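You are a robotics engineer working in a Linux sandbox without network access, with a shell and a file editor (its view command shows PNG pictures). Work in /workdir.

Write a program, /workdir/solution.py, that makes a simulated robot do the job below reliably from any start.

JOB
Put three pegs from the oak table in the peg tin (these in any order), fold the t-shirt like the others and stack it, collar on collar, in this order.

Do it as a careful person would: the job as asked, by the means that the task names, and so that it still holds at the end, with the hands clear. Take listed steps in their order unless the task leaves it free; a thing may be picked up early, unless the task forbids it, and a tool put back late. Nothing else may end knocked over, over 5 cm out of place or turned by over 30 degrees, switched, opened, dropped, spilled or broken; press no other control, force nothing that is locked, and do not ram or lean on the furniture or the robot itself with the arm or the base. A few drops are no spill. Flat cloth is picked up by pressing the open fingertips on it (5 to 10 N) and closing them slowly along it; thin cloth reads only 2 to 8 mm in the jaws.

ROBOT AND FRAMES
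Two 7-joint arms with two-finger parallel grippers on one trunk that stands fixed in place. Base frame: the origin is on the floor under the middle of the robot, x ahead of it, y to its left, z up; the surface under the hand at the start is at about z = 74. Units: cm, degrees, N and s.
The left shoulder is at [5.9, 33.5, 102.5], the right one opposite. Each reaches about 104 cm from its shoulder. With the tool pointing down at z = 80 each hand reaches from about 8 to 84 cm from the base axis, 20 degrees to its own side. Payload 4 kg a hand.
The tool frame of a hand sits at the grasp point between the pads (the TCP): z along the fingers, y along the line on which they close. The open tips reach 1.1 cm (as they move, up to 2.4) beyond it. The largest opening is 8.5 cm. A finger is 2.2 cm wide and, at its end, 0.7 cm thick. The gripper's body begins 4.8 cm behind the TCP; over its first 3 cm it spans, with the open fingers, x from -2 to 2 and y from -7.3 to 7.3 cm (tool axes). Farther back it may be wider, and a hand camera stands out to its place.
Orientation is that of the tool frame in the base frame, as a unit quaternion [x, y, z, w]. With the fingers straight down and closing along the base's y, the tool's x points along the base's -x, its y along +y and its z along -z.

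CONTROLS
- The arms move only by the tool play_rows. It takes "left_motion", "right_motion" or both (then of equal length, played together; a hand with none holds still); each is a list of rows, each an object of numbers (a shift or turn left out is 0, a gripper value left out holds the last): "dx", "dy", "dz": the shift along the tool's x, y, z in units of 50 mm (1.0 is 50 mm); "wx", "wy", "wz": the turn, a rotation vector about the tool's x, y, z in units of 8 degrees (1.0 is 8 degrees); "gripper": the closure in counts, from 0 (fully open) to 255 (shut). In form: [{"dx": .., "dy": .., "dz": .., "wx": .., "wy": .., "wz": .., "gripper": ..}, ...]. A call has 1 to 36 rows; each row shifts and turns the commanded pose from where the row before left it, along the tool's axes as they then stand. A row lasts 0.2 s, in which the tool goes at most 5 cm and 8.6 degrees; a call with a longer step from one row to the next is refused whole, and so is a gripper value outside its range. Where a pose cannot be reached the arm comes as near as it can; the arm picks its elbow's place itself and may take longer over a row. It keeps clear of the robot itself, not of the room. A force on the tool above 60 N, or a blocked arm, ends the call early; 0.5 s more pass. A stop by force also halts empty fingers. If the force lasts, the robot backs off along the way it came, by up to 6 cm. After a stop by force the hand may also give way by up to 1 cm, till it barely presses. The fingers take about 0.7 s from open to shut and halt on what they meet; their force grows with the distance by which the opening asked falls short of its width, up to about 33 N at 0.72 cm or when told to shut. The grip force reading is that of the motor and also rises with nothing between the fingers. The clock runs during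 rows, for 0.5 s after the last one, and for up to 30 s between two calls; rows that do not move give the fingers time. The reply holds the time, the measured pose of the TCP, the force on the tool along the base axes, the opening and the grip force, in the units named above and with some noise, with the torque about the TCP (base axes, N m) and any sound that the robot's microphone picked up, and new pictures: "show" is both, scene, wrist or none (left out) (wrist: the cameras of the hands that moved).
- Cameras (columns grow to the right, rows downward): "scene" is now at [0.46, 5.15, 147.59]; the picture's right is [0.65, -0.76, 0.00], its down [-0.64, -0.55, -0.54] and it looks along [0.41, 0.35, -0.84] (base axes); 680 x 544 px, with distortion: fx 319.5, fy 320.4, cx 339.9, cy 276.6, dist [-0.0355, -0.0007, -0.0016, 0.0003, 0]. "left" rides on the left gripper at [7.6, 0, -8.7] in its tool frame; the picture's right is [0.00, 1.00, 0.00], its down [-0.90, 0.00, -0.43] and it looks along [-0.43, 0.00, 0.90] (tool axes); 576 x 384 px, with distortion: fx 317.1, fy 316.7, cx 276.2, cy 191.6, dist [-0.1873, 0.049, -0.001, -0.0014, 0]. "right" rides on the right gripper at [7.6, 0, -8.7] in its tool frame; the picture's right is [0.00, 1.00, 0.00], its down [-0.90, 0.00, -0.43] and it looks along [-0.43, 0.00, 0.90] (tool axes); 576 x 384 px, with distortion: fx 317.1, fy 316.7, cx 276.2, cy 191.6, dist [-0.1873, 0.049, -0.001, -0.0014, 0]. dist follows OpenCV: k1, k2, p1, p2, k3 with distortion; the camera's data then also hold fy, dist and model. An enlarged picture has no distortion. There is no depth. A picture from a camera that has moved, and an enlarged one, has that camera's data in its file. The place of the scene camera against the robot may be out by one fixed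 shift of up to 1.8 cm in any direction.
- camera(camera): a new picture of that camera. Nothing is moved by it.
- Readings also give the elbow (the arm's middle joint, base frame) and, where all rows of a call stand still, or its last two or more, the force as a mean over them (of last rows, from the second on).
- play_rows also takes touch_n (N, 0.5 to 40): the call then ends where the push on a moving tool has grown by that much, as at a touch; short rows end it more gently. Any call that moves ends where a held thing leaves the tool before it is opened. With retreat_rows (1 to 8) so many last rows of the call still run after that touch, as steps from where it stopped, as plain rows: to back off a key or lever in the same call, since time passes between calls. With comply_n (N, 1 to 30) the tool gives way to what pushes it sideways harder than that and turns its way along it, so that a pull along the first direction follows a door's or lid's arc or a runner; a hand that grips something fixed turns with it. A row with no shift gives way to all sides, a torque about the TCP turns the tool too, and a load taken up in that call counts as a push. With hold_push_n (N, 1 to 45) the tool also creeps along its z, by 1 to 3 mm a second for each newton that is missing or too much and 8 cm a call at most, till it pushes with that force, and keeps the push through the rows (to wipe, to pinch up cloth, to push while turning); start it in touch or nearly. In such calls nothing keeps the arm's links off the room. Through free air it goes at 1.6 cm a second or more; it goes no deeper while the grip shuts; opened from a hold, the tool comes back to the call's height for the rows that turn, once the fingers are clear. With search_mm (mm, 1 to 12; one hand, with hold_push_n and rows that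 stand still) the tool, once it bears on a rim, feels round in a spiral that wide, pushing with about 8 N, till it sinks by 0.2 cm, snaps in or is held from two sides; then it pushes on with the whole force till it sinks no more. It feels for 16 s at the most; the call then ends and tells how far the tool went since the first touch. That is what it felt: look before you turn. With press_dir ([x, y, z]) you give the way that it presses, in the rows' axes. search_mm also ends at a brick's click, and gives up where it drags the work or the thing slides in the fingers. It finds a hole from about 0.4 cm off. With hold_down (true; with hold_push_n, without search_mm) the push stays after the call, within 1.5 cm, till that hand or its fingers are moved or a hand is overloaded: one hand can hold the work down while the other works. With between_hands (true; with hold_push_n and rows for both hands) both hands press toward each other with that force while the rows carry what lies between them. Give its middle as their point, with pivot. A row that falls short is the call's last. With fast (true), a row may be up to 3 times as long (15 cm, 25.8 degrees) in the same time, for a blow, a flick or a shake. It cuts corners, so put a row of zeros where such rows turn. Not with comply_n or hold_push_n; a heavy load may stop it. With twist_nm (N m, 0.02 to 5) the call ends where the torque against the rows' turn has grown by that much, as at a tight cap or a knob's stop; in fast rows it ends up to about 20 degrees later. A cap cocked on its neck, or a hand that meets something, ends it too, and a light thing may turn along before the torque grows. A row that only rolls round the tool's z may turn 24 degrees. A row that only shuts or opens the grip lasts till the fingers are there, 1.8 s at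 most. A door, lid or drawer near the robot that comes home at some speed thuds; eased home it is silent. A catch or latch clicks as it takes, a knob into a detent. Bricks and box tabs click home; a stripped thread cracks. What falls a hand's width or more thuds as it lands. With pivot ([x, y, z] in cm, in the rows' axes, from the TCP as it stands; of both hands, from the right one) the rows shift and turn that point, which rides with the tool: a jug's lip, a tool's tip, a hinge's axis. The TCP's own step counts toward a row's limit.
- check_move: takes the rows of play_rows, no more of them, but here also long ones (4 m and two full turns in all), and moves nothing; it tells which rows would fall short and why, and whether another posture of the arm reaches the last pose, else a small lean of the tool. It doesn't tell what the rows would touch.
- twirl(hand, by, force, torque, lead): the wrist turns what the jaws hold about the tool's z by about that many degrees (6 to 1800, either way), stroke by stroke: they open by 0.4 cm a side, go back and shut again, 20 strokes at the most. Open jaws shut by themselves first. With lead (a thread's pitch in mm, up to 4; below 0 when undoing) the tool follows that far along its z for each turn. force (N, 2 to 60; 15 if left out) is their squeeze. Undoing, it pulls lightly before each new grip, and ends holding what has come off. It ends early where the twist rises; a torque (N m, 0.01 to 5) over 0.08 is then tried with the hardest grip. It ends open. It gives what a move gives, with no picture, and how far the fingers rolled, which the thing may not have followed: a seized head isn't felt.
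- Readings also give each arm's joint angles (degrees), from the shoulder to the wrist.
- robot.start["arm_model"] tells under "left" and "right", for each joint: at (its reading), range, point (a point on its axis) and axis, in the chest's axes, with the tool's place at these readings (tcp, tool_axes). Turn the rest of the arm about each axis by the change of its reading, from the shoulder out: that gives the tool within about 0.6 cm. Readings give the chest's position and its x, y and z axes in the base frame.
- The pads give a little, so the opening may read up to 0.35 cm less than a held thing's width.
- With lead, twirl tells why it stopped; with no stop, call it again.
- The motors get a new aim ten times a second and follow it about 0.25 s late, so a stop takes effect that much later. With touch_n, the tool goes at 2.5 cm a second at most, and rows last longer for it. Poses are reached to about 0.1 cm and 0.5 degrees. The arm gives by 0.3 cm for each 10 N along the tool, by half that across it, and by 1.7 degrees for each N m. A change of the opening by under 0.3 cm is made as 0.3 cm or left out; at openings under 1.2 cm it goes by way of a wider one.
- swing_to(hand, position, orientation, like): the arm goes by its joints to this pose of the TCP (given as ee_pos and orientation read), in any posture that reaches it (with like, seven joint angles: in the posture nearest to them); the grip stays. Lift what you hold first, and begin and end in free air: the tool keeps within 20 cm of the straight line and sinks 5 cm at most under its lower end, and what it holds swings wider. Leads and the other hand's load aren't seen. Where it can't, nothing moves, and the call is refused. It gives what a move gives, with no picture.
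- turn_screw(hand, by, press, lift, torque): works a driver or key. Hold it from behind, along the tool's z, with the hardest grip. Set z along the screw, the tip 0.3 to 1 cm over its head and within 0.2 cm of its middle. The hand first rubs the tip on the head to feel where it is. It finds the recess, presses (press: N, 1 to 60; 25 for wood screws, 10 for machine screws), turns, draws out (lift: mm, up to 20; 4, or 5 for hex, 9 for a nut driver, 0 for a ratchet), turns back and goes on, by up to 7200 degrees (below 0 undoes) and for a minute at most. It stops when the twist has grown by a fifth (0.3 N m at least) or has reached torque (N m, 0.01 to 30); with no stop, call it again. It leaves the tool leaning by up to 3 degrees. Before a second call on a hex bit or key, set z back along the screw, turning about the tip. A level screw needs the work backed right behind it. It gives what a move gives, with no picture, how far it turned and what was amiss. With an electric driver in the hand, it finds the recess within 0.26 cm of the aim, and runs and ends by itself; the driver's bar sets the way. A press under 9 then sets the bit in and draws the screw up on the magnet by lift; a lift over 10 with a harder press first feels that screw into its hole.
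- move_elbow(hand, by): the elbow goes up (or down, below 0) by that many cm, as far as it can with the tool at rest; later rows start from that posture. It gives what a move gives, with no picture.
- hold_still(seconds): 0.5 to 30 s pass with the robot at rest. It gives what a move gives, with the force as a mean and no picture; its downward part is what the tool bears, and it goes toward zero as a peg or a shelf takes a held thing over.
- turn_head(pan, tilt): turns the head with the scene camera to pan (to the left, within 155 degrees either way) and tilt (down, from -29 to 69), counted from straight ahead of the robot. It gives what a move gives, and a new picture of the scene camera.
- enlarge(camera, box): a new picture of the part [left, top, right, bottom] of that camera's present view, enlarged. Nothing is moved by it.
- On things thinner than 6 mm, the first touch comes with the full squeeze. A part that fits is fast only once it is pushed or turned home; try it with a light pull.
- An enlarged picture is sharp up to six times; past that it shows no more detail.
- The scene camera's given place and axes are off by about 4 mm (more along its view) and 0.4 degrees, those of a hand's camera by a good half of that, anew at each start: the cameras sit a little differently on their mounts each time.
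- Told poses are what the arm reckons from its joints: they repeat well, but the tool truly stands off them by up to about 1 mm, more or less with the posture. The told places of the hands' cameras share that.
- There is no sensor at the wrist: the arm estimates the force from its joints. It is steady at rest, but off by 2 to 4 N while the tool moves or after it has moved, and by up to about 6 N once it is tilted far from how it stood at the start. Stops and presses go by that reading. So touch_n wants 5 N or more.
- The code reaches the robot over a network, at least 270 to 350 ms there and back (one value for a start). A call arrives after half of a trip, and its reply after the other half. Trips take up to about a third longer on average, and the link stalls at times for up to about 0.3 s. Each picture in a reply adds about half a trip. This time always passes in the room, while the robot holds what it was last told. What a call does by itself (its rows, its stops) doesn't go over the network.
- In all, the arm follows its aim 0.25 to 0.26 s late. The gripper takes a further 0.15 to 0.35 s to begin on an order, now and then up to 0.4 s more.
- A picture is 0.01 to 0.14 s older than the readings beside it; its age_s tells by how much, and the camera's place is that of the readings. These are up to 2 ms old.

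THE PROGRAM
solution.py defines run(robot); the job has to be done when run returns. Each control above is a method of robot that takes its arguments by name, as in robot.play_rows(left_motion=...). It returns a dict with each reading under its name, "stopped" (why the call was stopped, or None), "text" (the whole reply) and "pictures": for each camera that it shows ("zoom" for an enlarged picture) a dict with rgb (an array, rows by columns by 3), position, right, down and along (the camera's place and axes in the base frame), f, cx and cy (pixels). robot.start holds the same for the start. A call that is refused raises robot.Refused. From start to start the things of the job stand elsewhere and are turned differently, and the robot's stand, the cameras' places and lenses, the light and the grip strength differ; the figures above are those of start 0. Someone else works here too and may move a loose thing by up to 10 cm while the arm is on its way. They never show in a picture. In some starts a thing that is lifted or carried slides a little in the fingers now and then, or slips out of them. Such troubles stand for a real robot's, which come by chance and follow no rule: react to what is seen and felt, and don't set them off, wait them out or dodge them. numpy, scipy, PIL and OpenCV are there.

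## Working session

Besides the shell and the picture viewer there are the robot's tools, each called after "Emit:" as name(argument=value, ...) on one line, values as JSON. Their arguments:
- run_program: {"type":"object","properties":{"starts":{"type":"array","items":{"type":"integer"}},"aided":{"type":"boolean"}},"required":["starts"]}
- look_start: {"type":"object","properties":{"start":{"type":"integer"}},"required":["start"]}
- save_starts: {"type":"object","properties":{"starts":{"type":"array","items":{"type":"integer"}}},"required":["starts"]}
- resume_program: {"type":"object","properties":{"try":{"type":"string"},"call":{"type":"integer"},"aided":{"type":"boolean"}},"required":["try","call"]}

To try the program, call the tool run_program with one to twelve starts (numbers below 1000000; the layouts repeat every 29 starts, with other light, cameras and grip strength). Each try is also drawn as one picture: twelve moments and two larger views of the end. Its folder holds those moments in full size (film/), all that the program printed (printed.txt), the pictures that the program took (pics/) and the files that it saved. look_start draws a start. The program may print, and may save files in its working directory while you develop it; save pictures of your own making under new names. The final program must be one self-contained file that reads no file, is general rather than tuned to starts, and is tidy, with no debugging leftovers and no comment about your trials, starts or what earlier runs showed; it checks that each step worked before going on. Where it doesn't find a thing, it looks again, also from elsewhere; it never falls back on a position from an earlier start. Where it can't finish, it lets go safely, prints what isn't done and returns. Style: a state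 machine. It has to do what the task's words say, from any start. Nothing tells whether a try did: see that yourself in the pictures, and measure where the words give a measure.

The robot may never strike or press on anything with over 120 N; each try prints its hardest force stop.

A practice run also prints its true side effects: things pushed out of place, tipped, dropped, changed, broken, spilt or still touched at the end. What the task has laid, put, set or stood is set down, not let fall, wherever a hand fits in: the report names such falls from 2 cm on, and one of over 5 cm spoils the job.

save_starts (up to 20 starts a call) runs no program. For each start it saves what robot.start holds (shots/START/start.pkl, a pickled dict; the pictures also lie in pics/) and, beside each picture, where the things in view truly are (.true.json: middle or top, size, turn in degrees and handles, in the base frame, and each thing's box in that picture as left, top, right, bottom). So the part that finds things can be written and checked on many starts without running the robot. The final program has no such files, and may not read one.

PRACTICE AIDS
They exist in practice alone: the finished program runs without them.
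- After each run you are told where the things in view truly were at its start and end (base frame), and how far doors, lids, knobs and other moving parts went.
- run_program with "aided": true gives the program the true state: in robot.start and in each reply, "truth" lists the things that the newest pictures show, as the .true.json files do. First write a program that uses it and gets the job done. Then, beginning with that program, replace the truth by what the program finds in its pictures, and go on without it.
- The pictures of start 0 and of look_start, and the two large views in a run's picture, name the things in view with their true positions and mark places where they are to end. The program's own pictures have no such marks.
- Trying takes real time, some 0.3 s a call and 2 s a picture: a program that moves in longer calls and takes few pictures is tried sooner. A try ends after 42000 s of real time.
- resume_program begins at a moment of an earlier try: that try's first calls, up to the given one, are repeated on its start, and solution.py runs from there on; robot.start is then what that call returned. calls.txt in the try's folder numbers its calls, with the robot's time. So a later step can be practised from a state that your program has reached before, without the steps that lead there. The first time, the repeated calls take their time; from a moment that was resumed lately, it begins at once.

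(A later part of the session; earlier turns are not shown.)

```bash
cd /workdir; cat src/arms.py src/view.py
```

```text
"""Put three pegs in the peg tin, then fold the t-shirt and stack it on the pile."""
from collections import namedtuple
from contextlib import suppress
from functools import partial
from itertools import product

import cv2
import numpy as np
from scipy import ndimage, optimize
from scipy.spatial.transform import Rotation

HANDS = ("left", "right")
SIDE = {"left": 1, "right": -1}
SHOULDER = {hand: np.array([6.0, 33.0 * SIDE[hand], 102.5]) for hand in HANDS}
UPPER_ARM, FOREARM, HAND_LENGTH = 42.1, 31.4, 33.35
FINGER = 2.4  # from the TCP to the ends of the shut fingers
TABLE = 74.0
UP = np.array([0.0, 0.0, 1.0])


class Trouble(Exception):
    """A step did not go as it should."""


# ---------------------------------------------------------------- geometry

def dot(first, second):
    return np.einsum("...i,...i->...", first, second)


def length(vector):
    return np.sqrt(dot(vector, vector))


def unit(vector):
    return vector / (length(vector)[..., None] + 1e-9)


def heading(degrees):
    return np.stack([np.cos(np.radians(degrees)), np.sin(np.radians(degrees))], axis=-1)


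def bearing(vector):
    return np.degrees(np.arctan2(vector[..., 1], vector[..., 0]))


def wrap(degrees, period=360.0):
    return (degrees + period / 2) % period - period / 2


def across(vector):
    """The vector turned a quarter turn to the left."""
    return np.stack([-vector[..., 1], vector[..., 0]], axis=-1)


def with_z(xy, z):
    return np.stack(np.broadcast_arrays(xy[..., 0], xy[..., 1], z), axis=-1)


def above(xy, height):
    """The point at a height over the table."""
    return with_z(xy, TABLE + height)


def grid(*ranges):
    """Every combination of the ranges' values, one flat array for each range."""
    return [values.ravel() for values in np.meshgrid(*ranges, indexing="ij")]


def straight(points):
    """The ends of the straight line through a row of points, and the most by which a point misses it."""
    shares = np.linspace(0, 1, len(points))
    slope, start = np.polyfit(shares, points, 1)
    return start, start + slope, length(points - start - shares[:, None] * slope).max()


def over(value, easy, limit):
    """A cost that is zero as far as `easy`, one at `limit` and steep beyond it."""
    share = np.maximum((value - easy) / (limit - easy), 0)
    return np.minimum(share, 1) ** 3 + 30 * np.maximum(share - 1, 0)


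# ---------------------------------------------------------------- postures

# The fingertips' place, the way the fingers point, and the bearing of the camera's side of the hand.
Posture = namedtuple("Posture", "tip pointing yaw cost opening", defaults=(0.0, None))


def aim(direction, lean):
    """Straight down, leant toward a bearing."""
    return with_z(heading(direction) * np.sin(np.radians(lean))[..., None], -np.cos(np.radians(lean)))


def camera_side(pointing, yaw):
    level = with_z(heading(yaw), 0.0)
    return unit(level - pointing * dot(level, pointing)[..., None])


def tool_axes(posture):
    side = camera_side(posture.pointing, posture.yaw)
    return Rotation.from_matrix(np.column_stack([side, np.cross(posture.pointing, side), posture.pointing]))


def outward(hand, tip):
    return bearing(tip[..., :2] - SHOULDER[hand][:2])


def arm_joints(hand, tip, pointing):
    """The elbow, held upright, and the wrist."""
    wrist = tip - HAND_LENGTH * pointing
    span, along = length(wrist - SHOULDER[hand])[..., None], unit(wrist - SHOULDER[hand])
    out = np.minimum((span ** 2 + UPPER_ARM ** 2 - FOREARM ** 2) / (2 * span), UPPER_ARM)
    return SHOULDER[hand] + along * out + unit(UP - along * along[..., 2:]) * np.sqrt(UPPER_ARM ** 2 - out ** 2), wrist


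def effort(hand, tip, pointing, yaw, other=None):
    """How near a posture comes to the arm's limits, to the table and to the other hand's fingertips."""
    elbow, wrist = arm_joints(hand, tip, pointing)
    reach, forearm = wrist - SHOULDER[hand], unit(wrist - elbow)
    span, swing = length(reach), bearing(reach)
    camera = tip + 7.6 * camera_side(pointing, yaw) - 11.1 * pointing
    out = unit(reach[..., :2])
    slopes = [np.degrees(np.arctan2(dot(link[..., :2], out), -link[..., 2])) for link in (forearm, pointing)]
    lean = np.degrees(np.arccos(-pointing[..., 2]))
    cost = (over(span, 60, 71.5) + over(span, 38, 31) + over(-SIDE[hand] * swing, 55, 82)
            + over(dot(forearm, pointing), 0.1, -0.3) + over(slopes[0] - slopes[1], 30, -25)
            + over(abs(yaw - swing), 100, 160) + over(lean - 4 * (tip[..., 2] - TABLE), 22, 53)
            + over(camera[..., 2] - TABLE, 9, 6))
    if other is not None:
        apart = (other - tip)[..., :2]
        room = np.maximum(length(apart) / 2, length(apart) - 11)
        for point, radius, margin in ((camera, 3, 3), (tip - 12 * pointing, 4.5, 2), (wrist, 5, 7)):
            cost = cost + over(room - radius - dot((point - tip)[..., :2], unit(apart)), margin, 0.3)
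    return cost


def cheapest(tip, pointings, yaws, costs):
    """The best of the postures that lie along the last axis of the costs."""
    pick = costs.argmin(axis=-1)[..., None]
    pointing = np.take_along_axis(np.broadcast_to(pointings, costs.shape + (3,)), pick[..., None], -2)[..., 0, :]
    return Posture(tip, pointing, np.take_along_axis(np.broadcast_to(yaws, costs.shape), pick, -1)[..., 0], costs.min(axis=-1))


def hold_posture(hand, tip, yaw, other=None, wish=None):
    """The easiest posture with a given yaw; `wish` is a way that the fingers should point if they can."""
    swerves, leans = grid(np.arange(-150.0, 181, 30), np.array([0.0, 8, 16, 24, 32, 39, 46, 52, 59, 67, 75, 82, 88]))
    useful = np.where(leans == 0, swerves == 0, (leans < 35) | (abs(swerves) < 70))
    yaw, out = np.asarray(yaw)[..., None], outward(hand, tip)[..., None]
    pointings = aim(out + swerves[useful], leans[useful])
    costs = effort(hand, tip[..., None, :], pointings, yaw, None if other is None else other[..., None, :])
    costs += 0.3 * length(pointings - aim(out, 18)) ** 2 if wish is None else length(pointings - wish[..., None, :]) ** 2
    return cheapest(tip, pointings, yaw, costs)


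def pinch_posture(hand, tip, ridge, skew, other=None, steep=80, flips=(0.0, 180.0)):
    """The easiest posture with level fingertips that pinch up a ridge along a bearing, give or take `skew`, or twice that if need be.

    A lean of `steep` costs one; `flips` are the ends of the ridge that the camera may face.
    """
    skews, flips, leans = grid(np.array([-2, -1.4, -0.9, -0.45, 0, 0.45, 0.9, 1.4, 2]), np.array(flips), np.array([-22.0, -15, -7, 0, 9, 17, 24, 30, 36, 42, 48]))
    out = outward(hand, tip)[..., None]
    yaws = out + wrap(np.asarray(ridge)[..., None] + flips + skews * skew - out)
    pointings = aim(yaws, leans)
    costs = effort(hand, tip[..., None, :], pointings, yaws, None if other is None else other[..., None, :])
    costs += 0.4 * skews ** 2 + (leans / steep) ** 2 + 0.1 * ((yaws - out) / 90) ** 2
    return cheapest(tip, pointings, yaws, costs)


def crowding(postures):
    """How near the arms come to each other."""
    if len(postures) < 2:
        return 0.0
    points = []
    for hand, posture in postures.items():
        elbow, wrist = arm_joints(hand, posture.tip, posture.pointing)
        links = ((SHOULDER[hand], elbow), (elbow, wrist), (wrist, posture.tip - 9 * posture.pointing))
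        points.append(np.stack([a + (b - a) * share for a, b in links for share in (0, 0.25, 0.5, 0.75)], axis=-2))
    return over(length(points[0][..., None, :] - points[1][..., None, :, :]).min(axis=(-1, -2)), 22, 12.5)


def total(postures):
    return sum(posture.cost for posture in postures.values()) + crowding(postures)


# ---------------------------------------------------------------- arms

class Arms:
    """Moves the hands through postures and keeps the newest readings."""

    def __init__(self, robot):
        self.robot = robot
        self.now = dict(robot.start)

    def call(self, control, **arguments):
        try:
            reply = getattr(self.robot, control)(**arguments)
        except self.robot.Refused as refusal:
            raise Trouble(f"{control} was refused: {refusal}") from refusal
        self.now.update(reply)
        return reply

    def axes(self, hand):
        return Rotation.from_quat(self.now[hand + "_orientation"])

    def tip(self, hand):
        return self.now[hand + "_ee_pos"] + self.axes(hand).apply(FINGER * UP)

    def posture(self, hand):
        _, closing, pointing = self.axes(hand).as_matrix().T
        out = outward(hand, self.tip(hand))
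        return Posture(self.tip(hand), pointing, out + wrap(bearing(closing) + 90 - out))

    def opening(self, hand):
        return self.now[hand + "_opening"]

    def rows(self, stations, pace):
        """Rows that take the hands from station to station in step with each other."""
        poses = {hand: (self.tip(hand), self.axes(hand)) for hand in stations[0]}
        rows = {hand: [] for hand in poses}
        for station in stations:
            legs, count = {}, 1
            for hand, (tip, axes) in poses.items():
                shift, turn = station[hand].tip - tip, (axes.inv() * tool_axes(station[hand])).as_rotvec()
                far = length(shift) + FINGER * length(turn[:2])
                count = max(count, int(np.ceil(max(far / 4.9 / pace, np.degrees(length(turn)) / 8.4 / max(pace, 1)))))
                legs[hand] = shift, turn
            for hand, (shift, turn) in legs.items():
                step = Rotation.from_rotvec(turn / count)
                for _ in range(count):
                    tip, axes = poses[hand]
                    poses[hand] = tip + shift / count, axes * step
                    along = axes.inv().apply(shift / count) + FINGER * (UP - step.apply(UP))
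                    row = dict(zip(("dx", "dy", "dz", "wx", "wy", "wz"), [*along / 5, *np.degrees(turn) / count / 8]))
                    if station[hand].opening is not None:
                        row["gripper"] = closure(station[hand].opening)
                    rows[hand].append({name: float(value) for name, value in row.items()})
        return rows

    def move(self, stations, pace=1.0, **options):
        """Play the stations, each a posture for every moving hand. Tells whether a touch ended the move."""
        rows = self.rows(stations, pace)
        if pace > 1:
            options["fast"] = True
        for first in range(0, len(next(iter(rows.values()))), 36):
            reply = self.call("play_rows", **{hand + "_motion": rows[hand][first:first + 36] for hand in rows}, **options)
            if reply["stopped"] and "touch_n" in options and "left the tool" not in reply["stopped"]:
                return True
            if reply["stopped"] or "out of reach" in reply["text"]:
                raise Trouble(reply["stopped"] or "a hand fell short")
        return False

    def grip(self, hands, opening):
        self.call("play_rows", **{hand + "_motion": [{"gripper": closure(opening)}] for hand in hands})

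    def arcs(self, goals, opening=None):
        """Stations that take the hands round their shoulders to the goals' places and yaws."""
        stations = [{} for _ in range(4)]
        for hand, goal in goals.items():
            start, end = (np.array([outward(hand, p.tip), length((p.tip - SHOULDER[hand])[:2]), p.tip[2], p.yaw])
                          for p in (self.posture(hand), goal))
            for index, station in enumerate(stations, 1):
                angle, radius, z, yaw = start + (end - start) * index / len(stations)
                tip = with_z(SHOULDER[hand][:2] + radius * heading(angle), z)
                others = [other.tip for name, other in goals.items() if name != hand and index == len(stations)]
                station[hand] = hold_posture(hand, tip, yaw, *others)._replace(opening=opening)
        return stations

    @staticmethod
    def parking(hand):
        tip = above(SHOULDER[hand][:2] + 46 * heading(72.0 * SIDE[hand]), 30)
        return hold_posture(hand, tip, outward(hand, tip))

    def parked(self, hand):
        return length(self.tip(hand) - self.parking(hand).tip) < 2

    def reset(self, hand):
        """Swing to the parking place with the elbow upright."""
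        goal = self.parking(hand)
        self.call("swing_to", hand=hand, position=(goal.tip - FINGER * goal.pointing).tolist(),
                  orientation=tool_axes(goal).as_quat().tolist(), like=[-72, 21, 0, 77, 0, 82, 0])

    def park(self):
        """Raise the hands and take them out to the sides, clear of the head's view."""
        away = {hand: self.posture(hand) for hand in HANDS if not self.parked(hand)}
        if away:
            tips = {hand: with_z(now.tip, max(now.tip[2], TABLE + 15)) for hand, now in away.items()}
            with suppress(Trouble):
                self.move([{hand: hold_posture(hand, tips[hand], now.yaw, partner(tips, hand)) for hand, now in away.items()}], 1.5)
                self.move(self.arcs({hand: self.parking(hand) for hand in away}), 1.5)
        for hand in sorted(HANDS, key=lambda name: -SIDE[name] * self.tip(name)[1]):
            if not self.parked(hand) or max(abs(self.now[hand + "_joint angles"][joint]) for joint in (2, 4)) > 30:
                self.reset(hand)


def closure(opening):
    return float(255 * (1 - opening / 8.5))


def partner(places, hand):
    """The other hand's place, if it has one."""
    return next((place for name, place in places.items() if name != hand), None)


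# ---------------------------------------------------------------- pictures

CELL = 0.25  # the side of one cell of the plan view
PLAN = np.stack(np.meshgrid(np.arange(12.0, 120.0, CELL), np.arange(-90.0, 100.0, CELL), indexing="ij"), axis=-1)


def sample(field, xy):
    """The values of a plan-view field at places on the table."""
    index = np.rint((np.asarray(xy)[..., :2] - PLAN[0, 0]) / CELL).astype(int)
    return field[np.clip(index[..., 0], 0, len(PLAN) - 1), np.clip(index[..., 1], 0, PLAN.shape[1] - 1)]


def smooth_sample(field, xy):
    return ndimage.map_coordinates(field, np.moveaxis((xy - PLAN[0, 0]) / CELL, -1, 0), order=1, mode="nearest")


def filled(polygon):
    """The plan-view mask of a polygon."""
    corners = np.rint((np.asarray(polygon)[:, 1::-1] - PLAN[0, 0, ::-1]) / CELL).astype(np.int32)
    return cv2.fillPoly(np.zeros(PLAN.shape[:2], np.uint8), [corners], 1) > 0


def depth(mask):
    """How far inside the mask each cell lies; negative outside."""
    inside, outside = (cv2.distanceTransform(part.astype(np.uint8), cv2.DIST_L2, 5) for part in (mask, ~mask))
    return np.where(mask, inside - 0.5, 0.5 - outside) * CELL


def opened(mask, radius):
    return depth(depth(mask) > radius) > -radius


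def closed(mask, radius):
    return ~opened(~mask, radius)


def pieces(mask, least_area):
    """The connected parts of a mask, the largest first."""
    labels, _ = ndimage.label(mask)
    areas = np.bincount(labels.ravel())[1:] * CELL ** 2
    return [labels == index + 1 for index in np.argsort(-areas) if areas[index] >= least_area]


def outline(mask):
    """The outer edge of a mask as a ring of places."""
    contours, _ = cv2.findContours(mask.astype(np.uint8), cv2.RETR_EXTERNAL, cv2.CHAIN_APPROX_NONE)
    ring = max(contours, key=len)[:, 0, ::-1] * CELL + PLAN[0, 0]
    return ndimage.gaussian_filter1d(ring, 1.5, axis=0, mode="wrap")


def placed(points, origin, angle):
    """Points given in a frame whose first axis has this bearing, as places on the table."""
    points, axis = np.asarray(points, float), heading(angle)[..., None, :]
    return origin[..., None, :] + points[..., :1] * axis + points[..., 1:] * across(axis)


def both_sides(points):
    return np.concatenate([points, np.asarray(points)[::-1] * [1, -1]])


def rectangle(centre, angle, size):
    return placed(np.array([[1, 1], [-1, 1], [-1, -1], [1, -1]]) * np.asarray(size) / 2, centre, angle)


def fit(field, shape, guess, prior=lambda _: ()):
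    """The numbers that put the points of shape(numbers) where the field is zero, and the points' mean miss."""
    def misses(change):
        return np.append(smooth_sample(field, shape(guess + change)), prior(guess + change))

    change = optimize.least_squares(lambda x: misses(x - 100), np.full(len(guess), 100.0), loss="cauchy", f_scale=0.6,
                                    diff_step=1e-3, max_nfev=40).x - 100
    return guess + change, np.minimum(abs(smooth_sample(field, shape(guess + change))), 4).mean()


class View:
    """A picture with the place of its camera."""

    def __init__(self, picture, correction=0.0):
        self.rgb = np.array(picture["rgb"])
        self.position = np.asarray(picture["position"], float) + correction
        self.axes = np.array([picture["right"], picture["down"], picture["along"]], float)
        self.focal = np.array([picture["f"], picture.get("fy") or picture["f"]])
        self.centre = np.array([picture["cx"], picture["cy"]])
        self.lens = np.zeros(5) if picture.get("dist") is None else picture["dist"]

    def pixels(self, points):
        local = (np.asarray(points, float) - self.position) @ self.axes.T
        x, y = np.moveaxis(local[..., :2] / np.maximum(local[..., 2:], 1e-3), -1, 0)
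        k1, k2, p1, p2, _ = self.lens
        square = np.minimum(x * x + y * y, 2.5)
        gain = 1 + k1 * square + k2 * square ** 2
        bent = np.stack([x * gain + 2 * p1 * x * y + p2 * (square + 2 * x * x),
                         y * gain + 2 * p2 * x * y + p1 * (square + 2 * y * y)], axis=-1)
        return self.centre + self.focal * bent

    def ray(self, pixel):
        """The way to what a pixel of an enlarged picture shows."""
        return unit(np.append((pixel - self.centre) / self.focal, 1) @ self.axes)

    def behind(self, points):
        """The places on the table that these points hide."""
        return (self.position + (points - self.position) * (self.position[2] - TABLE) / (self.position - points)[..., 2:])[..., :2]

    def plan(self, height):
        """The picture as seen from straight above at a height over the table; black where nothing is seen."""
        pixels = np.clip(self.pixels(above(PLAN, height)), -9, 9000).astype(np.float32)
        return cv2.remap(self.rgb, pixels, None, cv2.INTER_LINEAR).astype(np.float32)
```

```bash
cd /workdir; cat src/scene.py src/shirt.py
```

```text
# ---------------------------------------------------------------- the table and the rigid things on it

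TABLE_SIZE = np.array([72.0, 100.0])
FOLDED_SIZE = np.array([24.2, 21.2])
PILE_SIZE, PILE_HEIGHT = np.array([23.0, 20.6]), 3.7  # the box that the pile's rounded edges seem to be, seen from the side
TIN_SIZE, TIN_HEIGHT = np.array([15.0, 10.0]), 4.5
PEG_WIDTH = 1.6
Place = namedtuple("Place", "centre angle")


def blueness(picture):
    return np.log((picture[..., 2] + 3) / (picture[..., 0] + 3))


def find_table(view):
    """The middle of the rectangle of the table's size that is paler than the room beyond each of its sides, as oak is."""
    plan, cells = view.plan(0), (TABLE_SIZE / CELL).astype(int)
    seen, pale = plan.sum(axis=-1) > 0, np.log(plan + 3) @ [-2.0, 1.0, 1.0]
    pale -= np.median(pale[seen & (length(PLAN - [60, 0]) < 35)])
    wood = depth(seen & (pale < 0.8)) > 2
    score = 2 * ndimage.uniform_filter(seen * np.clip(1 + pale / 0.3, 0, 1), cells, mode="constant")
    for axis, way in product((0, 1), (-1, 1)):
        steps = ndimage.gaussian_filter(pale, np.roll([3, 12], axis), order=np.roll([1, 0], axis)) / 0.008
        lines = ndimage.uniform_filter1d(way * steps / (1 + abs(steps)) * wood, cells[1 - axis], 1 - axis, mode="constant")
        lines = ndimage.gaussian_filter1d(ndimage.maximum_filter1d(lines, 9, axis), 4, axis)
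        score = score + ndimage.shift(lines, np.roll([way * cells[axis] // 2, 0], axis), order=0)
    return PLAN[np.unravel_index(np.argmax(score * (abs(PLAN[..., 0] - 65) < 20)), score.shape)]


def box_outline(view, centre, angle, size, height):
    """Places along the outline of a box as the camera sees it against the table."""
    corners = rectangle(centre, angle, size)
    points = []
    for start, end in zip(corners, np.roll(corners, -1, axis=0)):
        edge = start + (end - start) * np.linspace(0.2, 0.8, 7)[:, None]
        side_shows = dot(across(start - end), view.position[:2] - start) > 0
        points.append(view.behind(above(edge, 0 if side_shows else height)))
    return np.concatenate(points)


def fit_box(view, mask, size, height, guesses):
    """The place of a box that best explains a mask, and the mean miss of its outline."""
    field = depth(mask)
    fits = [fit(field, lambda x: box_outline(view, x[:2], x[2], size, height), np.append(*guess)) for guess in guesses]
    numbers, miss = min(fits, key=lambda result: result[1])
    return Place(numbers[:2], numbers[2]), miss


def turned_guesses(view, mask, height):
    middle = PLAN[mask].mean(axis=0)
    middle += (view.position[:2] - middle) * height / 2 / (view.position[2] - TABLE)
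    return [Place(middle, angle) for angle in range(0, 180, 30)]


def tin_below(view, expected):
    """The tin's place in a hand's picture, found by the end of its rim that the fingers do not hide; else None."""
    plan = view.plan(TIN_HEIGHT)
    blue = opened((blueness(plan) > 0.47) & (plan[..., 2] > 20) & (length(PLAN - expected.centre) < 19), 0.2)
    parts = pieces(closed(blue, 5), 25)
    if not parts:
        return None
    hull = filled(cv2.convexHull(PLAN[parts[0]].astype(np.float32))[:, 0])
    angle = expected.angle + 180 * (dot(heading(expected.angle), view.axes[1, :2]) > 0)
    rim = both_sides([[0.5, 0.1], [0.5, 0.2], [0.5, 0.3], *([along, 0.5] for along in np.linspace(0, 0.38, 6))]) * TIN_SIZE
    middle = PLAN[hull].mean(axis=0)
    middle += (dot(PLAN[hull] - middle, heading(angle)).max() - TIN_SIZE[0] / 2) * heading(angle)
    numbers, miss = fit(depth(hull), lambda x: placed(rim, x[:2], x[2]), np.append(middle, angle))
    return Place(numbers[:2], numbers[2]) if miss < 0.8 else None


def find_pegs(view, bare, clear):
    """The pegs on the bare part of the table, the clearest first. A peg is a bar lighter than the wood on both sides."""
    plan = view.plan(PEG_WIDTH / 2)
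    light = np.log(plan[..., :2].mean(axis=-1) + 3)
    shade = ndimage.grey_closing(light, 4)
    blue = blueness(plan)
    bare = bare & (depth(plan.sum(axis=-1) > 0) > 1)
    if not bare.any():
        return []
    wood = bare & (blue < np.median(blue[bare]) + 0.4) & (shade > np.median(shade[bare]) - 0.5)
    ground = ndimage.gaussian_filter(shade * wood, 16) / (ndimage.gaussian_filter(1.0 * wood, 16) + 1e-6)
    glow = np.float32((np.clip(shade - ground, -0.03, 0.4) + 0.6 * np.minimum(shade - ndimage.grey_opening(light, 4), 0.5)) * wood)
    cells = np.stack(np.meshgrid(*[np.arange(-28, 29) * CELL] * 2, indexing="ij"), axis=-1)
    angles, scores = np.arange(0.0, 180, 5), []
    for angle in angles:
        along, aside = dot(cells, heading(angle)), dot(cells, heading(angle + 90))
        bar, flank = abs(aside) < 0.55, (abs(along) < 5) & (abs(abs(aside) - 2) < 0.7)
        parts = [bar & (abs(along - middle) < 1.6) for middle in (-3.2, 0, 3.2)]
        parts += [flank & (aside < 0), flank & (aside > 0), bar & (abs(abs(along) - 6) < 0.8)]
        means = np.array([cv2.filter2D(glow, -1, np.float32(part / part.sum())) for part in parts])
        scores.append((means[:3].min(axis=0) + means[:3].mean(axis=0)) / 2 - means[3:].max(axis=0))
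    best, turn = np.max(scores, axis=0), np.argmax(scores, axis=0)
    peaks = np.argwhere((best == ndimage.maximum_filter(best, 21)) & (best > clear))
    return [Place(PLAN[cell], angles[turn[cell]]) for cell in sorted(map(tuple, peaks), key=lambda cell: -best[cell])]


def fingertip_ray(view, tip, axes):
    """The way in which an enlarged picture shows the ends of a hand's shut fingers against the wood."""
    brown = ndimage.gaussian_filter(view.rgb @ [1.0, 0.0, -1.0], 1.5)
    pixels = np.stack(np.meshgrid(np.arange(brown.shape[1]), np.arange(brown.shape[0])), axis=-1)
    expected = view.pixels(tip)
    near = length(pixels - expected) < 5 * view.focal[0] / length(tip - view.position)
    labels, count = ndimage.label(ndimage.binary_opening(near & (brown < 0.33 * np.median(brown[near])), iterations=3))
    if count == 0:
        raise Trouble("the fingers are not in the picture")
    finger = pixels[labels == 1 + np.bincount(labels.ravel())[1:].argmax()]
    ways = heading(bearing(expected - view.pixels(tip - axes.apply(UP))) + np.array([-35, 35]))
    corners = view.pixels(tip + axes.apply(with_z(rectangle(np.zeros(2), 0.0, (1.4, 1.4)), 0.0)))
    return view.ray(expected + np.linalg.solve(ways, (finger @ ways.T).max(axis=0) - (corners @ ways.T).max(axis=0)))


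class Scene:
    """What one picture shows on the table. Colour tells wood, white cloth, its stripes and the blue tin apart."""

    def __init__(self, view, table):
        self.view, self.plan = view, view.plan(0)
        self.top = filled(rectangle(table, 0.0, TABLE_SIZE))
        light = self.plan.mean(axis=-1)
        blue = blueness(self.plan)
        inner = (depth(self.top) > 3) & (light > 0)
        wood = inner & (blue < np.percentile(blue[inner], 25) + 0.3)
        self.blue = np.where((depth(self.top) > -3.5) & (light > 8), blue - np.median(blue[wood]), 0)
        self.light = light / np.median(light[wood])
        self.tin_mask = self.find_tin_mask()
        white = (self.blue > 0.43) & (self.light > 0.22) & (depth(self.tin_mask) < -0.8)
        self.white = opened(ndimage.binary_fill_holes(closed(opened(white, 0.2), 0.4)), 0.4)
        self.stripes = self.white & (self.blue > np.median(self.blue[self.white]) + 0.11) if self.white.any() else self.white

    def find_tin_mask(self):
        hulls = [filled(cv2.convexHull(outline(piece).astype(np.float32))[:, 0])
                 for piece in pieces(closed((self.blue > 1.15) & (self.light < 0.9), 0.4), 15)]
        fits = [hull for hull in hulls if 130 < hull.sum() * CELL ** 2 < 330]
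        return max(fits, key=lambda hull: self.blue[hull].mean(), default=np.zeros_like(self.top))

    def tin(self):
        if not self.tin_mask.any():
            return None
        place, miss = fit_box(self.view, self.tin_mask, TIN_SIZE, TIN_HEIGHT, turned_guesses(self.view, self.tin_mask, TIN_HEIGHT))
        return place if miss < 0.8 else None

    def pile(self, last=None):
        """The pile's place; its angle is the way to the collar, the end without stripes."""
        found = []
        for piece in pieces(self.white, 400):
            guesses = turned_guesses(self.view, piece, PILE_HEIGHT) + [last] * (last is not None)
            place, miss = fit_box(self.view, piece, PILE_SIZE, PILE_HEIGHT, guesses)
            marks = PLAN[self.stripes & self.covered(place, PILE_SIZE, PILE_HEIGHT) & (depth(piece) > 1)]
            if miss < 0.8 and len(marks) * CELL ** 2 > 8:
                to_collar = self.view.behind(above(place.centre, PILE_HEIGHT)) - np.median(marks, axis=0)
                angle = place.angle + 90 * np.rint(wrap(bearing(to_collar) - place.angle) / 90)
                found.append(fit_box(self.view, piece, PILE_SIZE, PILE_HEIGHT, [Place(place.centre, wrap(angle))]))
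        return min(found, key=lambda result: result[1])[0] if found else None

    def cloth_on(self, place):
        """The piece of white cloth that covers a place's middle; else None."""
        return next((piece for piece in pieces(self.white, 300) if sample(piece, self.view.behind(above(place.centre, PILE_HEIGHT)))), None)

    def pile_below(self, expected):
        """The pile's place in a picture from straight above it; else None."""
        piece = self.cloth_on(expected)
        if piece is None:
            return None
        place, miss = fit_box(self.view, piece, FOLDED_SIZE, PILE_HEIGHT - 1, [expected])
        return place if miss < 1 and length(place.centre - expected.centre) < 4 and abs(place.angle - expected.angle) < 12 else None

    def overhang(self, pile):
        """How far the cloth on the pile stands out past its edges, in a picture from straight above it."""
        piece = self.cloth_on(pile)
        if piece is None:
            raise Trouble("the pile is not under the hand")
        eye = self.view.position
        edge = eye[:2] + (outline(piece) - eye[:2]) * (1 - (PILE_HEIGHT + 1) / (eye[2] - TABLE))
        return (abs(placed(edge - pile.centre, np.zeros(2), -pile.angle)) - FOLDED_SIZE / 2).max()

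    def covered(self, place, size, height):
        corners = rectangle(*place, size)
        points = np.concatenate([corners, self.view.behind(above(corners, height))])
        return filled(cv2.convexHull(points.astype(np.float32))[:, 0])

    def bare(self):
        """The part of the table that is neither cloth nor tin."""
        taken = np.any([self.tin_mask, *pieces(self.white, 60)], axis=0)
        return (depth(self.top) > 0.7) & (depth(taken) < -1.0)


# ---------------------------------------------------------------- the shirt

# The shirt's pattern is the flat shirt, measured from the hem's middle: toward the collar, and to the left.
SHIRT_LENGTH, HALF_WIDTH = 48.5, 17.3
HALF_OUTLINE = np.array([[0, 17.3], [29.3, 17.3], [28.5, 21.3], [37.5, 26.5], [43.3, 15.5], [47.1, 7], [48.5, 5.4], [47.3, 3], [46.9, 0]])
HALF_SLEEVE_SWING = np.array([[0, 17.3], [19, 17.3], [24, 27], [42, 28], [48.5, 8]])
HALF_STRIPES = np.array([[5.3, 12.6], [32, 12.6]])
FOLD_WIDTH, FOLD_TAPER = 21.0, 0.8  # between the side folds, and how much less at each shoulder
PATTERN_AT = np.array([40.0, 0.0])  # where the pattern lies in the plan-view fields of it
FLAT, SLEEVE_SWING, STRIPES = (depth(filled(both_sides(half) + PATTERN_AT)) for half in (HALF_OUTLINE, HALF_SLEEVE_SWING, HALF_STRIPES))


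def slopes(field, blur):
    return np.stack(np.gradient(ndimage.gaussian_filter(field, blur)), axis=-1)


def shoulder_line(asides):
    """The pattern's upper edge at these distances from its middle line."""
    return np.stack([np.interp(abs(asides), HALF_OUTLINE[:2:-1, 1], HALF_OUTLINE[:2:-1, 0]), asides], axis=-1)


class Shirt:
    """The loose shirt, taken at the height at which its edge lies; `free` are the places that a hand can pinch."""

    def __init__(self, scene, mask, height, free):
        seen_at = scene.view.behind(above(PLAN, height))
        self.mask, self.free = sample(mask, seen_at), free
        self.shade, self.blue = np.log(sample(scene.light, seen_at) + 0.05), sample(scene.blue, seen_at)
        self.field, self.ring, self.centre = depth(self.mask), outline(self.mask), PLAN[self.mask].mean(axis=0)
        self.place, self.face_up = self.match()

    def stripes(self):
        """Places, 3 cm apart, at which there are stripes, and the bearings across them."""
        slope = slopes(self.blue, 1) @ [1, 1j]
        grain = ndimage.gaussian_filter(slope ** 2 * (self.field > 1.2), 5)[::12, ::12]
        striped = (abs(grain) > 6e-4) & (self.field[::12, ::12] > 1.5)
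        return PLAN[::12, ::12][striped], np.degrees(np.angle(grain[striped])) / 2

    def match(self):
        """The pattern's place that best explains the edge and the stripes, or None for a heap; and whether the front is up."""
        run = np.cumsum(length(self.ring - np.roll(self.ring, 1, axis=0)))
        edge = self.ring[np.searchsorted(run, np.arange(0, run[-1], 2))]
        inward, flat_inward = sample(bearing(slopes(self.field, 4)), edge), bearing(slopes(FLAT, 4))
        marks, ways = self.stripes()
        centres, found = np.stack(grid(np.arange(12.0, 38), np.arange(-13.0, 14)), axis=-1), []
        for angle in np.arange(0.0, 360, 3):
            on_edge, on_marks = (placed(points - self.centre, centres + PATTERN_AT, -angle) for points in (edge, marks))
            agrees = np.exp(-(sample(FLAT, on_edge) / 1.6) ** 2 - (wrap(sample(flat_inward, on_edge) + angle - inward) / 25) ** 2)
            outside = np.clip((-sample(SLEEVE_SWING, on_edge) - 1.5) / 3, 0, 1)
            front = 9 * np.clip(1 + sample(STRIPES, on_marks) / 2, 0, 1) @ np.exp(-(wrap(ways - angle, 180) / 20) ** 2)
            scores = 2 * (agrees * np.where(abs(on_edge[..., 1]) > HALF_WIDTH + 2, 0.6, 1) - outside).sum(axis=-1) + 0.06 * front
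            best = scores.argmax()
            found.append((scores[best], Place(placed(-centres[[best]], self.centre, angle)[0], angle), front[best]))
        self.score, place, front = max(found, key=lambda result: result[0])
        return place if self.score > 47 else None, front > 60

    def at(self, points):
        """Where places of the pattern lie on the table."""
        return placed(points, *self.place)

    def inside(self, point, margin):
        """The nearest place that can be pinched with this much cloth all round it."""
        field = np.where(self.free, self.field, np.minimum(self.field, 0.1))
        places = PLAN[field >= min(margin, field.max())]
        return places[length(places - point).argmin()]

    def extreme(self, direction):
        return self.ring[dot(self.ring, direction).argmax()]

    def ends(self):
        """The ends of a heap; first those that stick far out and lie smooth, as a sleeve or a corner does."""
        out = -sample(depth(opened(self.mask, min(4.5, self.field.max() - 0.5))), self.ring)
        ends = np.flatnonzero(out == ndimage.maximum_filter1d(out, 31, mode="wrap"))
        patches = [self.shade[(self.field > 0.8) & (length(PLAN - self.ring[end]) < 3.5)] for end in ends]
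        return self.ring[ends[np.argsort(-out[ends] / [0.02 + (patch.std() if len(patch) > 8 else 1) for patch in patches])]]

    def crossing(self, point, direction):
        """Where a line through a place on the cloth leaves it, behind and ahead."""
        ends = []
        for way in (-1, 1):
            steps = point + way * np.arange(0, 70, 0.1)[:, None] * direction
            ends.append(steps[np.argmax(smooth_sample(self.field, steps) < 0)])
        return np.array(ends)

    def collar(self, side):
        """The pattern's place as the collar and the shoulder of one side (1 is the left) tell it; None unless they lie flat."""
        top = shoulder_line(side * np.arange(-8, 13, 0.7)) - [SHIRT_LENGTH, 0]
        guesses = self.at([[SHIRT_LENGTH + up, aside] for up, aside in product((-2, 1), (-3, 0, 3))])
        fits = [fit(self.field, lambda x: placed(top, x[:2], x[2]), np.append(guess, self.place.angle),
                    lambda x: [0.06 * (x[2] - self.place.angle)]) for guess in guesses]
        numbers, self.collar_miss = min(fits, key=lambda result: result[1])
        if self.collar_miss > 0.65 or length(numbers[:2] - guesses.mean(axis=0)) > 5.5 or abs(numbers[2] - self.place.angle) > 18:
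            return None
        return Place(numbers[:2] - SHIRT_LENGTH * heading(numbers[2]), numbers[2])

    def fold_line(self, side):
        """The shoulder's end and the hem's end of a side's fold, if the cloth lies flat at both and beyond them; else None."""
        collar, along = self.collar(side), heading(self.place.angle)
        hem = np.array([self.crossing(point, along)[0] for point in self.at([[12, side * aside] for aside in (FOLD_WIDTH / 2, 6, 13)])])
        if collar is None or np.ptp(dot(hem, along)) > 2.5:
            return None
        line = np.linspace(placed(shoulder_line(np.array([side * (FOLD_WIDTH / 2 - FOLD_TAPER)])), *collar)[0], hem[0], 9)
        return (line[0], line[-1]) if 42 < length(line[0] - line[-1]) < 49.5 and sample(self.field, line[2:-1]).min() > 3 else None
```

```bash
cd /workdir; cat src/plan.py; cat dev/trace.py; ls dev runs
```

```text
# ---------------------------------------------------------------- choosing hands, postures and places

OUT_OF_REACH = 4.0  # a pair of postures that costs more than this cannot be taken
PEG_LEANS = np.arange(-15.0, 50, 5)
STACK_INSET = 3.6  # from the strip's edges to the pinches that take the side flaps with them
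PINCH_OPENING, WIDE_OPENING, RELEASE_OPENING = 4.0, 7.0, 3.0  # a pinch draws half its opening of cloth up between the fingers
PATTERN = np.concatenate([PLAN[::18, ::18][FLAT[::18, ::18] > 0] - PATTERN_AT, both_sides(HALF_OUTLINE)])

# Pinching postures by hand, and the line between them: its middle, its bearing toward the first hand, its length.
Grip = namedtuple("Grip", "postures middle angle span")
# The line's middle, bearing and height at each stop of its way; `back` is the bearing in which the cloth trails.
Lay = namedtuple("Lay", "cost grip stops back")
# What each place on the table costs: for cloth that must lie flat, for other cloth, and for a hand.
Room = namedtuple("Room", "flat loose hands")


def peg_postures(hand, place, slant, steepest):
    """For each of PEG_LEANS, the easiest posture with the jaws across a peg at this place, give or take `slant`."""
    slants, flips = grid(np.linspace(-1, 1, 7), np.array([0.0, 180.0]))
    tip, out = above(place.centre, 0.3)[..., None, :], outward(hand, place.centre)[..., None, None]
    yaws = out + wrap(np.asarray(place.angle)[..., None, None] + flips + slants * slant - out)
    pointings = aim(yaws, PEG_LEANS[:, None])
    costs = sum(effort(hand, tip[..., None, :] + rise * UP, pointings, yaws) for rise in (0, 7)) / 2
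    return cheapest(tip, pointings, yaws, costs + 0.7 * slants ** 2 + over(abs(PEG_LEANS[:, None]), 0, steepest))


def peg_carries(start, end, steepest):
    """By hand, the postures that pick a peg up and that put it down. The same lean at both keeps it level."""
    return {hand: (peg_postures(hand, start, 40, 50), peg_postures(hand, end, 0, steepest)) for hand in HANDS}


def carry_cost(carries):
    return np.min([pick.cost + put.cost for pick, put in carries.values()], axis=(0, -1))


def best_carry(carries):
    hand = min(carries, key=lambda name: carry_cost({name: carries[name]}))
    lean = np.argmin(sum(posture.cost for posture in carries[hand]))
    return hand, *(Posture(posture.tip[0], posture.pointing[lean], posture.yaw[lean]) for posture in carries[hand])


def peg_way(hand, start, end, bare, heights):
    """Stations that carry a peg low and, where there is room, over bare wood, so that a slip does no harm.

    `bare` tells how far each place is from the cloth and the table's edges; `heights` how high the peg must be there.
    """
    first, last, shares = start.tip[:2], end.tip[:2], np.linspace(0, 1, 17)[:, None, None]
    vias = np.concatenate([PLAN[::16, ::16][bare[::16, ::16] > 3], [(first + last) / 2]])
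    ways = np.concatenate([first + (vias - first) * shares[:-1], vias + (last - vias) * shares])
    steps, yaws = length(np.diff(ways, axis=0)), np.linspace(start.yaw, end.yaw, len(ways))
    risks = np.clip(8 - sample(bare, ways), 0, 12) / 2 + 3 * np.maximum(40 - length(ways - SHOULDER[hand][:2]), 0) / 10
    way = ways[:, (steps * (1 + risks[1:])).sum(axis=0).argmin()]
    tips, lean = above(way, ndimage.maximum_filter1d(sample(heights, way), 7)), np.degrees(np.arcsin(dot(end.pointing[:2], heading(end.yaw))))
    return [{hand: hold_posture(hand, tip, yaw, wish=aim(yaw, lean))} for tip, yaw in zip(tips[:-1:4], yaws[:-1:4])] + [{hand: end._replace(tip=tips[-1])}]


def make_room(top, pile, tin):
    edge, to_pile, to_tin = depth(top), *(-depth(filled(rectangle(*place, size))) for place, size in ((pile, PILE_SIZE + 2), (tin, TIN_SIZE)))
    return Room(over(-edge, -5, -1.5) + over(-to_tin, -6, -2) + over(-to_pile, -3, 0),
                over(-edge, -3, 4) + over(-to_tin, -5, -1) + over(-to_pile, -2, 8),
                over(-edge, -4, -2) + over(-np.minimum(to_pile, to_tin), -7, -4))


def take(order, first, second, skew):
    """The grip of these hands on two places, or of one hand on the first place with the second toward the cloth."""
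    if len(order) == 1:
        angle = bearing(first - second) + 90
        return Grip({order[0]: pinch_posture(order[0], above(first, 0), angle, skew)}, first, angle, 0.0)
    tips, angle = dict(zip(order, (above(first, 0), above(second, 0)))), bearing(first - second)
    postures = {hand: pinch_posture(hand, tips[hand], angle, skew, partner(tips, hand)) for hand in order}
    return Grip(postures, (first + second) / 2, angle, length(first - second))


def grips(first, second, skew, orders=(HANDS, HANDS[::-1])):
    """The grips on two places that are in reach."""
    options = [take(order, first, second, skew) for order in orders]
    return [grip for grip in options if total(grip.postures) < OUT_OF_REACH]


def grip_cost(room, places, skew):
    """The cost of pinching pairs of places."""
    first, second = np.moveaxis(places, -2, 0)
    reach = np.minimum(*(total(take(order, first, second, skew).postures) for order in (HANDS, HANDS[::-1])))
    return np.minimum(reach + sample(room.hands, places).sum(axis=-1), 30)


def station(grip, middle, angle, height, wish=None):
    """The hands' postures with their line at a place, bearing and height."""
    tips = {hand: above(middle + way * grip.span / 2 * heading(angle), height) for hand, way in zip(grip.postures, (1, -1))}
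    return {hand: hold_posture(hand, tip, grip.postures[hand].yaw + angle - grip.angle, partner(tips, hand), wish)
            for hand, tip in tips.items()}


def trailing(back):
    """Fingers that point back at the cloth they draw, so that the pinched edge falls forward when let go."""
    return aim(back, 26)


def best_lay(grip, stops, back, cost):
    """The easiest of several ways, given side by side in the arrays."""
    stops = [(middle + np.zeros((len(cost), 2)), angle + np.zeros(len(cost)), height) for middle, angle, height in stops]
    back = back + np.zeros(len(cost))
    for stop in stops[:-2]:
        cost = cost + 0.6 * total(station(grip, *stop))
    cost = cost + total(grip.postures) + total(station(grip, *stops[-1], trailing(back)))
    best = cost.argmin()
    return Lay(cost[best], grip, [(middle[best], angle[best], height) for middle, angle, height in stops], back[best])


def cheapest_plan(plans):
    return min(plans, key=lambda plan: plan.cost, default=None)


def hung(points, first, second):
    """Places of the pattern as they hang from two of its places: down from their line, and along it toward the first."""
    offsets, along = np.asarray(points) - (first + second) / 2, unit(first - second)
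    return np.stack([abs(dot(offsets, across(along))) - PINCH_OPENING / 2, dot(offsets, along)], axis=-1)


def laid(middle, angle, back, points):
    """Where hanging places come to lie, once they are drawn out behind the hands' line."""
    points = np.asarray(points)
    return middle[..., None, :] + points[:, :1] * heading(back)[..., None, :] + points[:, 1:] * heading(angle)[..., None, :]


def spread(grip, room, cloth, sides, ahead, flat=()):
    """Plan to hang the cloth from a grip and to draw it out on the table.

    `cloth` are its hanging places and `flat` those that must come to lie flat; `sides` are the sides of the hands' line
    on which it may trail; ahead(lying) is the cost of going on, where lying(places) tells where hanging places end.
    """
    drop, ends = cloth[:, 0].max(), [grip.span / 2, -grip.span / 2]
    shoulders = np.array([SHOULDER[hand][:2] for hand in (list(grip.postures) * 2)[:2]] * 2)

    def fitting(middle, angle, back):
        lying = partial(laid, middle, angle, back)
        places = ((room.loose, cloth), (room.flat, flat), (room.hands, list(product((-2, 4), ends))))
        return sum(sample(field, lying(points)).max(axis=-1) for field, points in places if len(points)) + 0.2 * ((angle - grip.angle) / 90) ** 2

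    def best_of(middle, angle, back):
        start = middle + (drop + 4) * heading(back)
        stops = [(grip.middle, grip.angle, 9), (0.55 * grip.middle + 0.45 * start, 0.6 * grip.angle + 0.4 * angle, 0.75 * drop),
                 (start, angle, drop + 3), ((start + middle) / 2, angle, drop / 2 + 1.5), (middle + 4 * heading(back), angle, 3.5),
                 (middle, angle, 1.0)]
        return best_lay(grip, stops, back, fitting(middle, angle, back) + ahead(partial(laid, middle, angle, back)))

    places = PLAN[::16, ::16][room.hands[::16, ::16] < 1]
    index, turn, side = grid(np.arange(len(places)), np.arange(-120.0, 121, 15), sides)
    ways = places[index], grip.angle + turn, grip.angle + turn + 90 * side
    reach = length(laid(*ways, list(product((0, drop + 4), ends))) - shoulders)
    rough = fitting(*ways) + (over(reach, 70, 98) + over(reach, 40, 20)).mean(axis=-1)
    chosen = np.argsort(rough)[:max((rough < rough.min() + 2.5).sum(), 200)]
    coarse = best_of(*(values[chosen[::len(chosen) // 350 + 1]] for values in ways))
    x, y, turn = grid(*[np.linspace(-1, 1, 5)] * 3)
    return best_of(coarse.stops[-1][0] + 3 * np.stack([x, y], axis=-1), coarse.stops[-1][1] + 10 * turn, coarse.back + 10 * turn)


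def tuck(grip, inward):
    """Plan to lift a fold line till the side beyond it hangs, and to lay the line down again over that side."""
    stops = [(grip.middle + shift * heading(inward), grip.angle, height) for shift, height in ((5, 8), (14.5, 16), (8, 9), (2, 3), (-0.5, 1))]
    return best_lay(grip, stops, inward, np.zeros(1))


def stack_grip(middle, collar, pile, width=FOLD_WIDTH, flips=((0.0, 180.0),) * 2):
    """A grip on a strip's half line, as upright as can be; `collar` is the bearing of its collar end."""
    order, span = HANDS if dot(heading(pile.angle), pile.centre) > 0 else HANDS[::-1], width - 2 * STACK_INSET
    tips = {hand: above(middle + way * span / 2 * heading(collar + 90), 0) for hand, way in zip(order, (1, -1))}
    postures = {hand: pinch_posture(hand, tips[hand], collar + 90, 8, partner(tips, hand), 22, flip) for hand, flip in zip(order, flips)}
    return Grip(postures, middle, collar + 90, span)


def stack(grip, pile):
    """Plan to hang the strip by its half line and to draw it over the pile from the collar's end."""
    angle, back = grip.angle + wrap(pile.angle + 90 - grip.angle), heading(pile.angle)
    end, short = pile.centre - (SHIRT_LENGTH / 4 - WIDE_OPENING / 2) * back, np.arange(0.0, 6)
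    run, hang = (24.5 - short)[:, None], PILE_HEIGHT + SHIRT_LENGTH / 2
    stops = [(grip.middle, grip.angle, 14), (grip.middle, grip.angle, hang),
             ((grip.middle + end + run * back) / 2, (grip.angle + angle) / 2, hang), (end + run * back, angle, hang - 0.5),
             (end + np.minimum(run, 23) * back, angle, hang - 3), (end + 13 * back, angle, PILE_HEIGHT + 12),
             (end + 2.5 * back, angle, PILE_HEIGHT + 3.5), (end, angle, PILE_HEIGHT + 1.8)]
    return best_lay(grip, stops, pile.angle, 0.4 * short)


# ---- the ways to hang the shirt, and what each leaves to do

def fan(outline_half):
    """Hanging places all over a shape, given by its half width at some distances down."""
    downs, shares = grid(np.linspace(0, outline_half[-1][0], 11), np.linspace(-1, 1, 9))
    return np.stack([downs, shares * np.interp(downs, *np.transpose(outline_half))], axis=-1)


def plan_cone(grip, room):
    """From one end the shirt hangs as a cone, whose other end is a corner."""
    def ahead(lying):
        return np.mean([grip_cost(room, lying([[0, 0], [48, aside]]), 45) for aside in (-7, 7)], axis=0)

    return spread(grip, room, fan([[0, 4], [18, 11], [38, 16], [50, 13]]), (1, -1), ahead)


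def plan_pair(grip, room):
    """Between two ends the shirt hangs as a triangle, or by its sleeves."""
    def ahead(lying):
        return np.mean([grip_cost(room, lying([[0, way * 24], [32, way * 7]]), 45) for way in (1, -1)], axis=0)

    return spread(grip, room, fan([[0, 27], [14, 24], [28, 20], [38, 12]]), (1, -1), ahead)


def fold_pinches(side):
    """The places of the pattern that are pinched for a side's fold: at the shoulder and at the hem."""
    return np.array([[43.5, side * (FOLD_WIDTH / 2 - FOLD_TAPER)], [2.0, side * FOLD_WIDTH / 2]])


def collar_bearing(lying, ends):
    hem, collar = np.moveaxis(lying(hung([[0, 0], [SHIRT_LENGTH, 0]], *ends)), -2, 0)
    return bearing(collar - hem)


def plan_edge(grip, room, pile, ends, trail):
    """Between two neighbouring corners, `ends` in the pattern, the shirt hangs flat. The side that hung lowest is best folded first."""
    def ahead(lying):
        folds = [grip_cost(room, lying(hung(fold_pinches(side), *ends)), 25) + 1.5 * (side * ends[:, 1] > 0).all() for side in (1, -1)]
        return np.minimum(*folds) + over(abs(wrap(collar_bearing(lying, ends) - pile.angle)), 30, 150)

    return spread(grip, room, hung(PATTERN, *ends), (trail,), ahead)


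def plan_first_side(grip, room, pile, side):
    """Hung by a fold line and drawn out again, the shirt comes to lie on the side beyond that line."""
    ends = fold_pinches(side)

    def ahead(lying):
        collar, half = collar_bearing(lying, ends), lying(hung([[SHIRT_LENGTH / 2, 0]], *ends))[..., 0, :]
        strip = total(stack_grip(half, collar, pile).postures) + (wrap(collar - pile.angle) / 60) ** 2
        return grip_cost(room, lying(hung(fold_pinches(-side), *ends)), 25) + np.minimum(strip, 30)

    strip = np.stack(grid(np.linspace(0, SHIRT_LENGTH - 2, 10), np.linspace(-0.5, 0.5, 5) * FOLD_WIDTH), axis=-1)
    return spread(grip, room, hung(PATTERN, *ends), (-side,), ahead, hung(strip, *ends))


# ---- development only: log every call
import time as _time, pickle as _pickle
_LOG=open('log.txt','w');_T0=_time.time();_N=[0]
def log(*a): print(*a,file=_LOG,flush=True)
_plain=Arms.call
def _traced(self,control,**k):
    r=_plain(self,control,**k);_N[0]+=1
    if any(p for p in r.get('pictures',{}).values()):
        _pickle.dump(dict(self.now,pictures=r['pictures'],job={a:(tuple(b) if isinstance(b,Place) else b) for a,b in vars(self).items() if a in('table','tin','pile','correction')}),open(f'st{_N[0]:03d}.pkl','wb'))
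    n=len(k.get('left_motion',k.get('right_motion',[])))
    if 'left_ee_pos' in r and control not in('enlarge','camera'):
        log(f"#{_N[0]} {control}{n or ''} {[a for a in k if not a.endswith('motion')] if n else ''} t={r['t']} real={_time.time()-_T0:.0f}",*[f"{h[0]}:{self.tip(h).round(1).tolist()} ln{np.degrees(np.arccos(min(1,-self.axes(h).apply(UP)[2]))):.0f} j3={r[h+'_joint angles'][2]:.0f} F{r[h+'_contact_force']} o{r[h+'_opening']}" for h in HANDS if not n or h+'_motion' in k],(r['stopped'] or '')[:70])
        ex=[l for l in r['text'].split('\n') if l and not l.startswith(('t:','left_','right_','chest','head','left joints','right joints','stopped in'))]
        if ex: log('    ',ex)
    else:
        log(f"#{_N[0]} {control}")
        for t in r.get('truth',[]) if control=='enlarge' and self.pegs_in==3 else []:
            if 'own_corners' in t: log('   TRUE',t['own_corners'],t['neck'],t.get('lies_open'),t.get('top_z'))
    return r
Arms.call=_traced
def _fmt(x):
    if isinstance(x,(np.ndarray,float,np.floating)): return np.round(np.asarray(x,float),1).tolist()
    if isinstance(x,Grip): return ('/'.join(h[0] for h in x.postures),_fmt(x.middle),_fmt(x.angle),_fmt(x.span),_fmt(total(x.postures)))
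    if isinstance(x,Lay): return ('cost',_fmt(x.cost),'end',_fmt(x.stops[-1]),'back',_fmt(x.back))
    if isinstance(x,(tuple,list)): return [_fmt(a) for a in x]
    return getattr(x,'__name__',x if isinstance(x,(int,str,bool,type(None))) else '.')
def _watch(cls,name,before):
    f=getattr(cls,name)
    def g(self,*a,**k):
        if before: log(f'== {name}',*[_fmt(x) for x in a if isinstance(x,(Grip,Lay))])
        t=_time.process_time()
        try: r=f(self,*a,**k)
        except Trouble as e: log(f'!! {name}: {e}');raise
        if not before: log(f'   {name}{_fmt([x for x in a if isinstance(x,int)]) if cls is Shirt else ""} ->',_fmt(r),_fmt([vars(self).get(n) for n in ('score','collar_miss')]) if cls is Shirt else '',f'{_time.process_time()-t:.1f}s')
        if name=='calibrate': log('   correction',_fmt(self.correction),'table',_fmt(self.table))
        if name=='check_stack' or name=='unfold': log('   tin',_fmt(self.tin),'pile',_fmt(self.pile))
        return r
    g.__name__=name;setattr(cls,name,g)
for _n in 'survey calibrate move_peg search_pegs unfold pinch lay lay_by_end lay_by_pair lay_by_edge fold_first_side fold_second_side fold_onto_pile check_stack recover'.split():
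    if hasattr(Job,_n): _watch(Job,_n,True)
for _n in 'match fold_line'.split(): _watch(Shirt,_n,False)
for _n in 'pile_below overhang'.split(): _watch(Scene,_n,False)
_edges=Job.folded_edges
def _logged_edges(self,shirt):
    e=_edges(self,shirt);log('   widths',_fmt(length(e[0]-e[1])),'crooked',_fmt(straight(e[0])[2]),_fmt(straight(e.mean(axis=0))[2]));return e
Job.folded_edges=_logged_edges
_watch(Job,'visible_pegs',False)
MOST_PINCHES=11
_let_go=Job.let_go
def _split(self,hands,stations=()):
    if len(stations)==8:
        self.move(stations[:4]);self.zoom(np.array([self.tip(h)+[0,0,z] for h in HANDS for z in(0,-28)]),70);stations=stations[4:]
    _let_go(self,hands,stations)
Job.let_go=_split
dev:
arms_old.py
balls.npy
balls.py
balls2.py
balls_all.npy
best.py
cal.py
cam.py
cloth.py
data.py
dry.py
ends.py
exp2.py
fake.py
films.py
grid.py
jit.py
kin.py
lab4.py
lay.py
lg.sh
lib0.py
load.py
mc.py
mk.sh
mont.py
only_survey.py
packet.py
pinches.py
rec1.py
rec2.py
rec3.py
rec4.py
rig.py
seq.py
short.py
show.py
sub.py
t_below.py
t_cal.py
t_cal2.py
t_col.py
t_peg.py
t_pile.py
t_pose.py
t_scene.py
t_shirt.py
t_table.py
t_table2.py
t_tin.py
t_tip.py
t_tip2.py
t_top.py
tops.py
trace.py
trace0.py

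runs:
003_start0
004_start20
005_start0
005_start1
005_start18
005_start2
005_start22
005_start23
005_start24
005_start26
005_start3
005_start5
005_start6
005_start9
006_start13
006_start14
006_start17
006_start19
006_start20
006_start7
007_start16
007_start17
007_start19
007_start20
007_start21
007_start7
008_start16
008_start17
008_start19
008_start20
008_start21
008_start7
009_start13
009_start16
009_start17
009_start19
009_start20
009_start7
010_start7
011_start19
012_start12
012_start14
012_start15
012_start21
012_start25
012_start8
013_start29
013_start32
013_start36
013_start41
013_start43
013_start48
014_start41
014_start48
014_start58
014_start59
014_start60
014_start62
014_start63
014_start64
014_start67
014_start68
014_start69
014_start71
015_start110
015_start116
015_start74
015_start75
015_start76
015_start78
015_start80
015_start81
015_start82
015_start84
015_start85
015_start86
```

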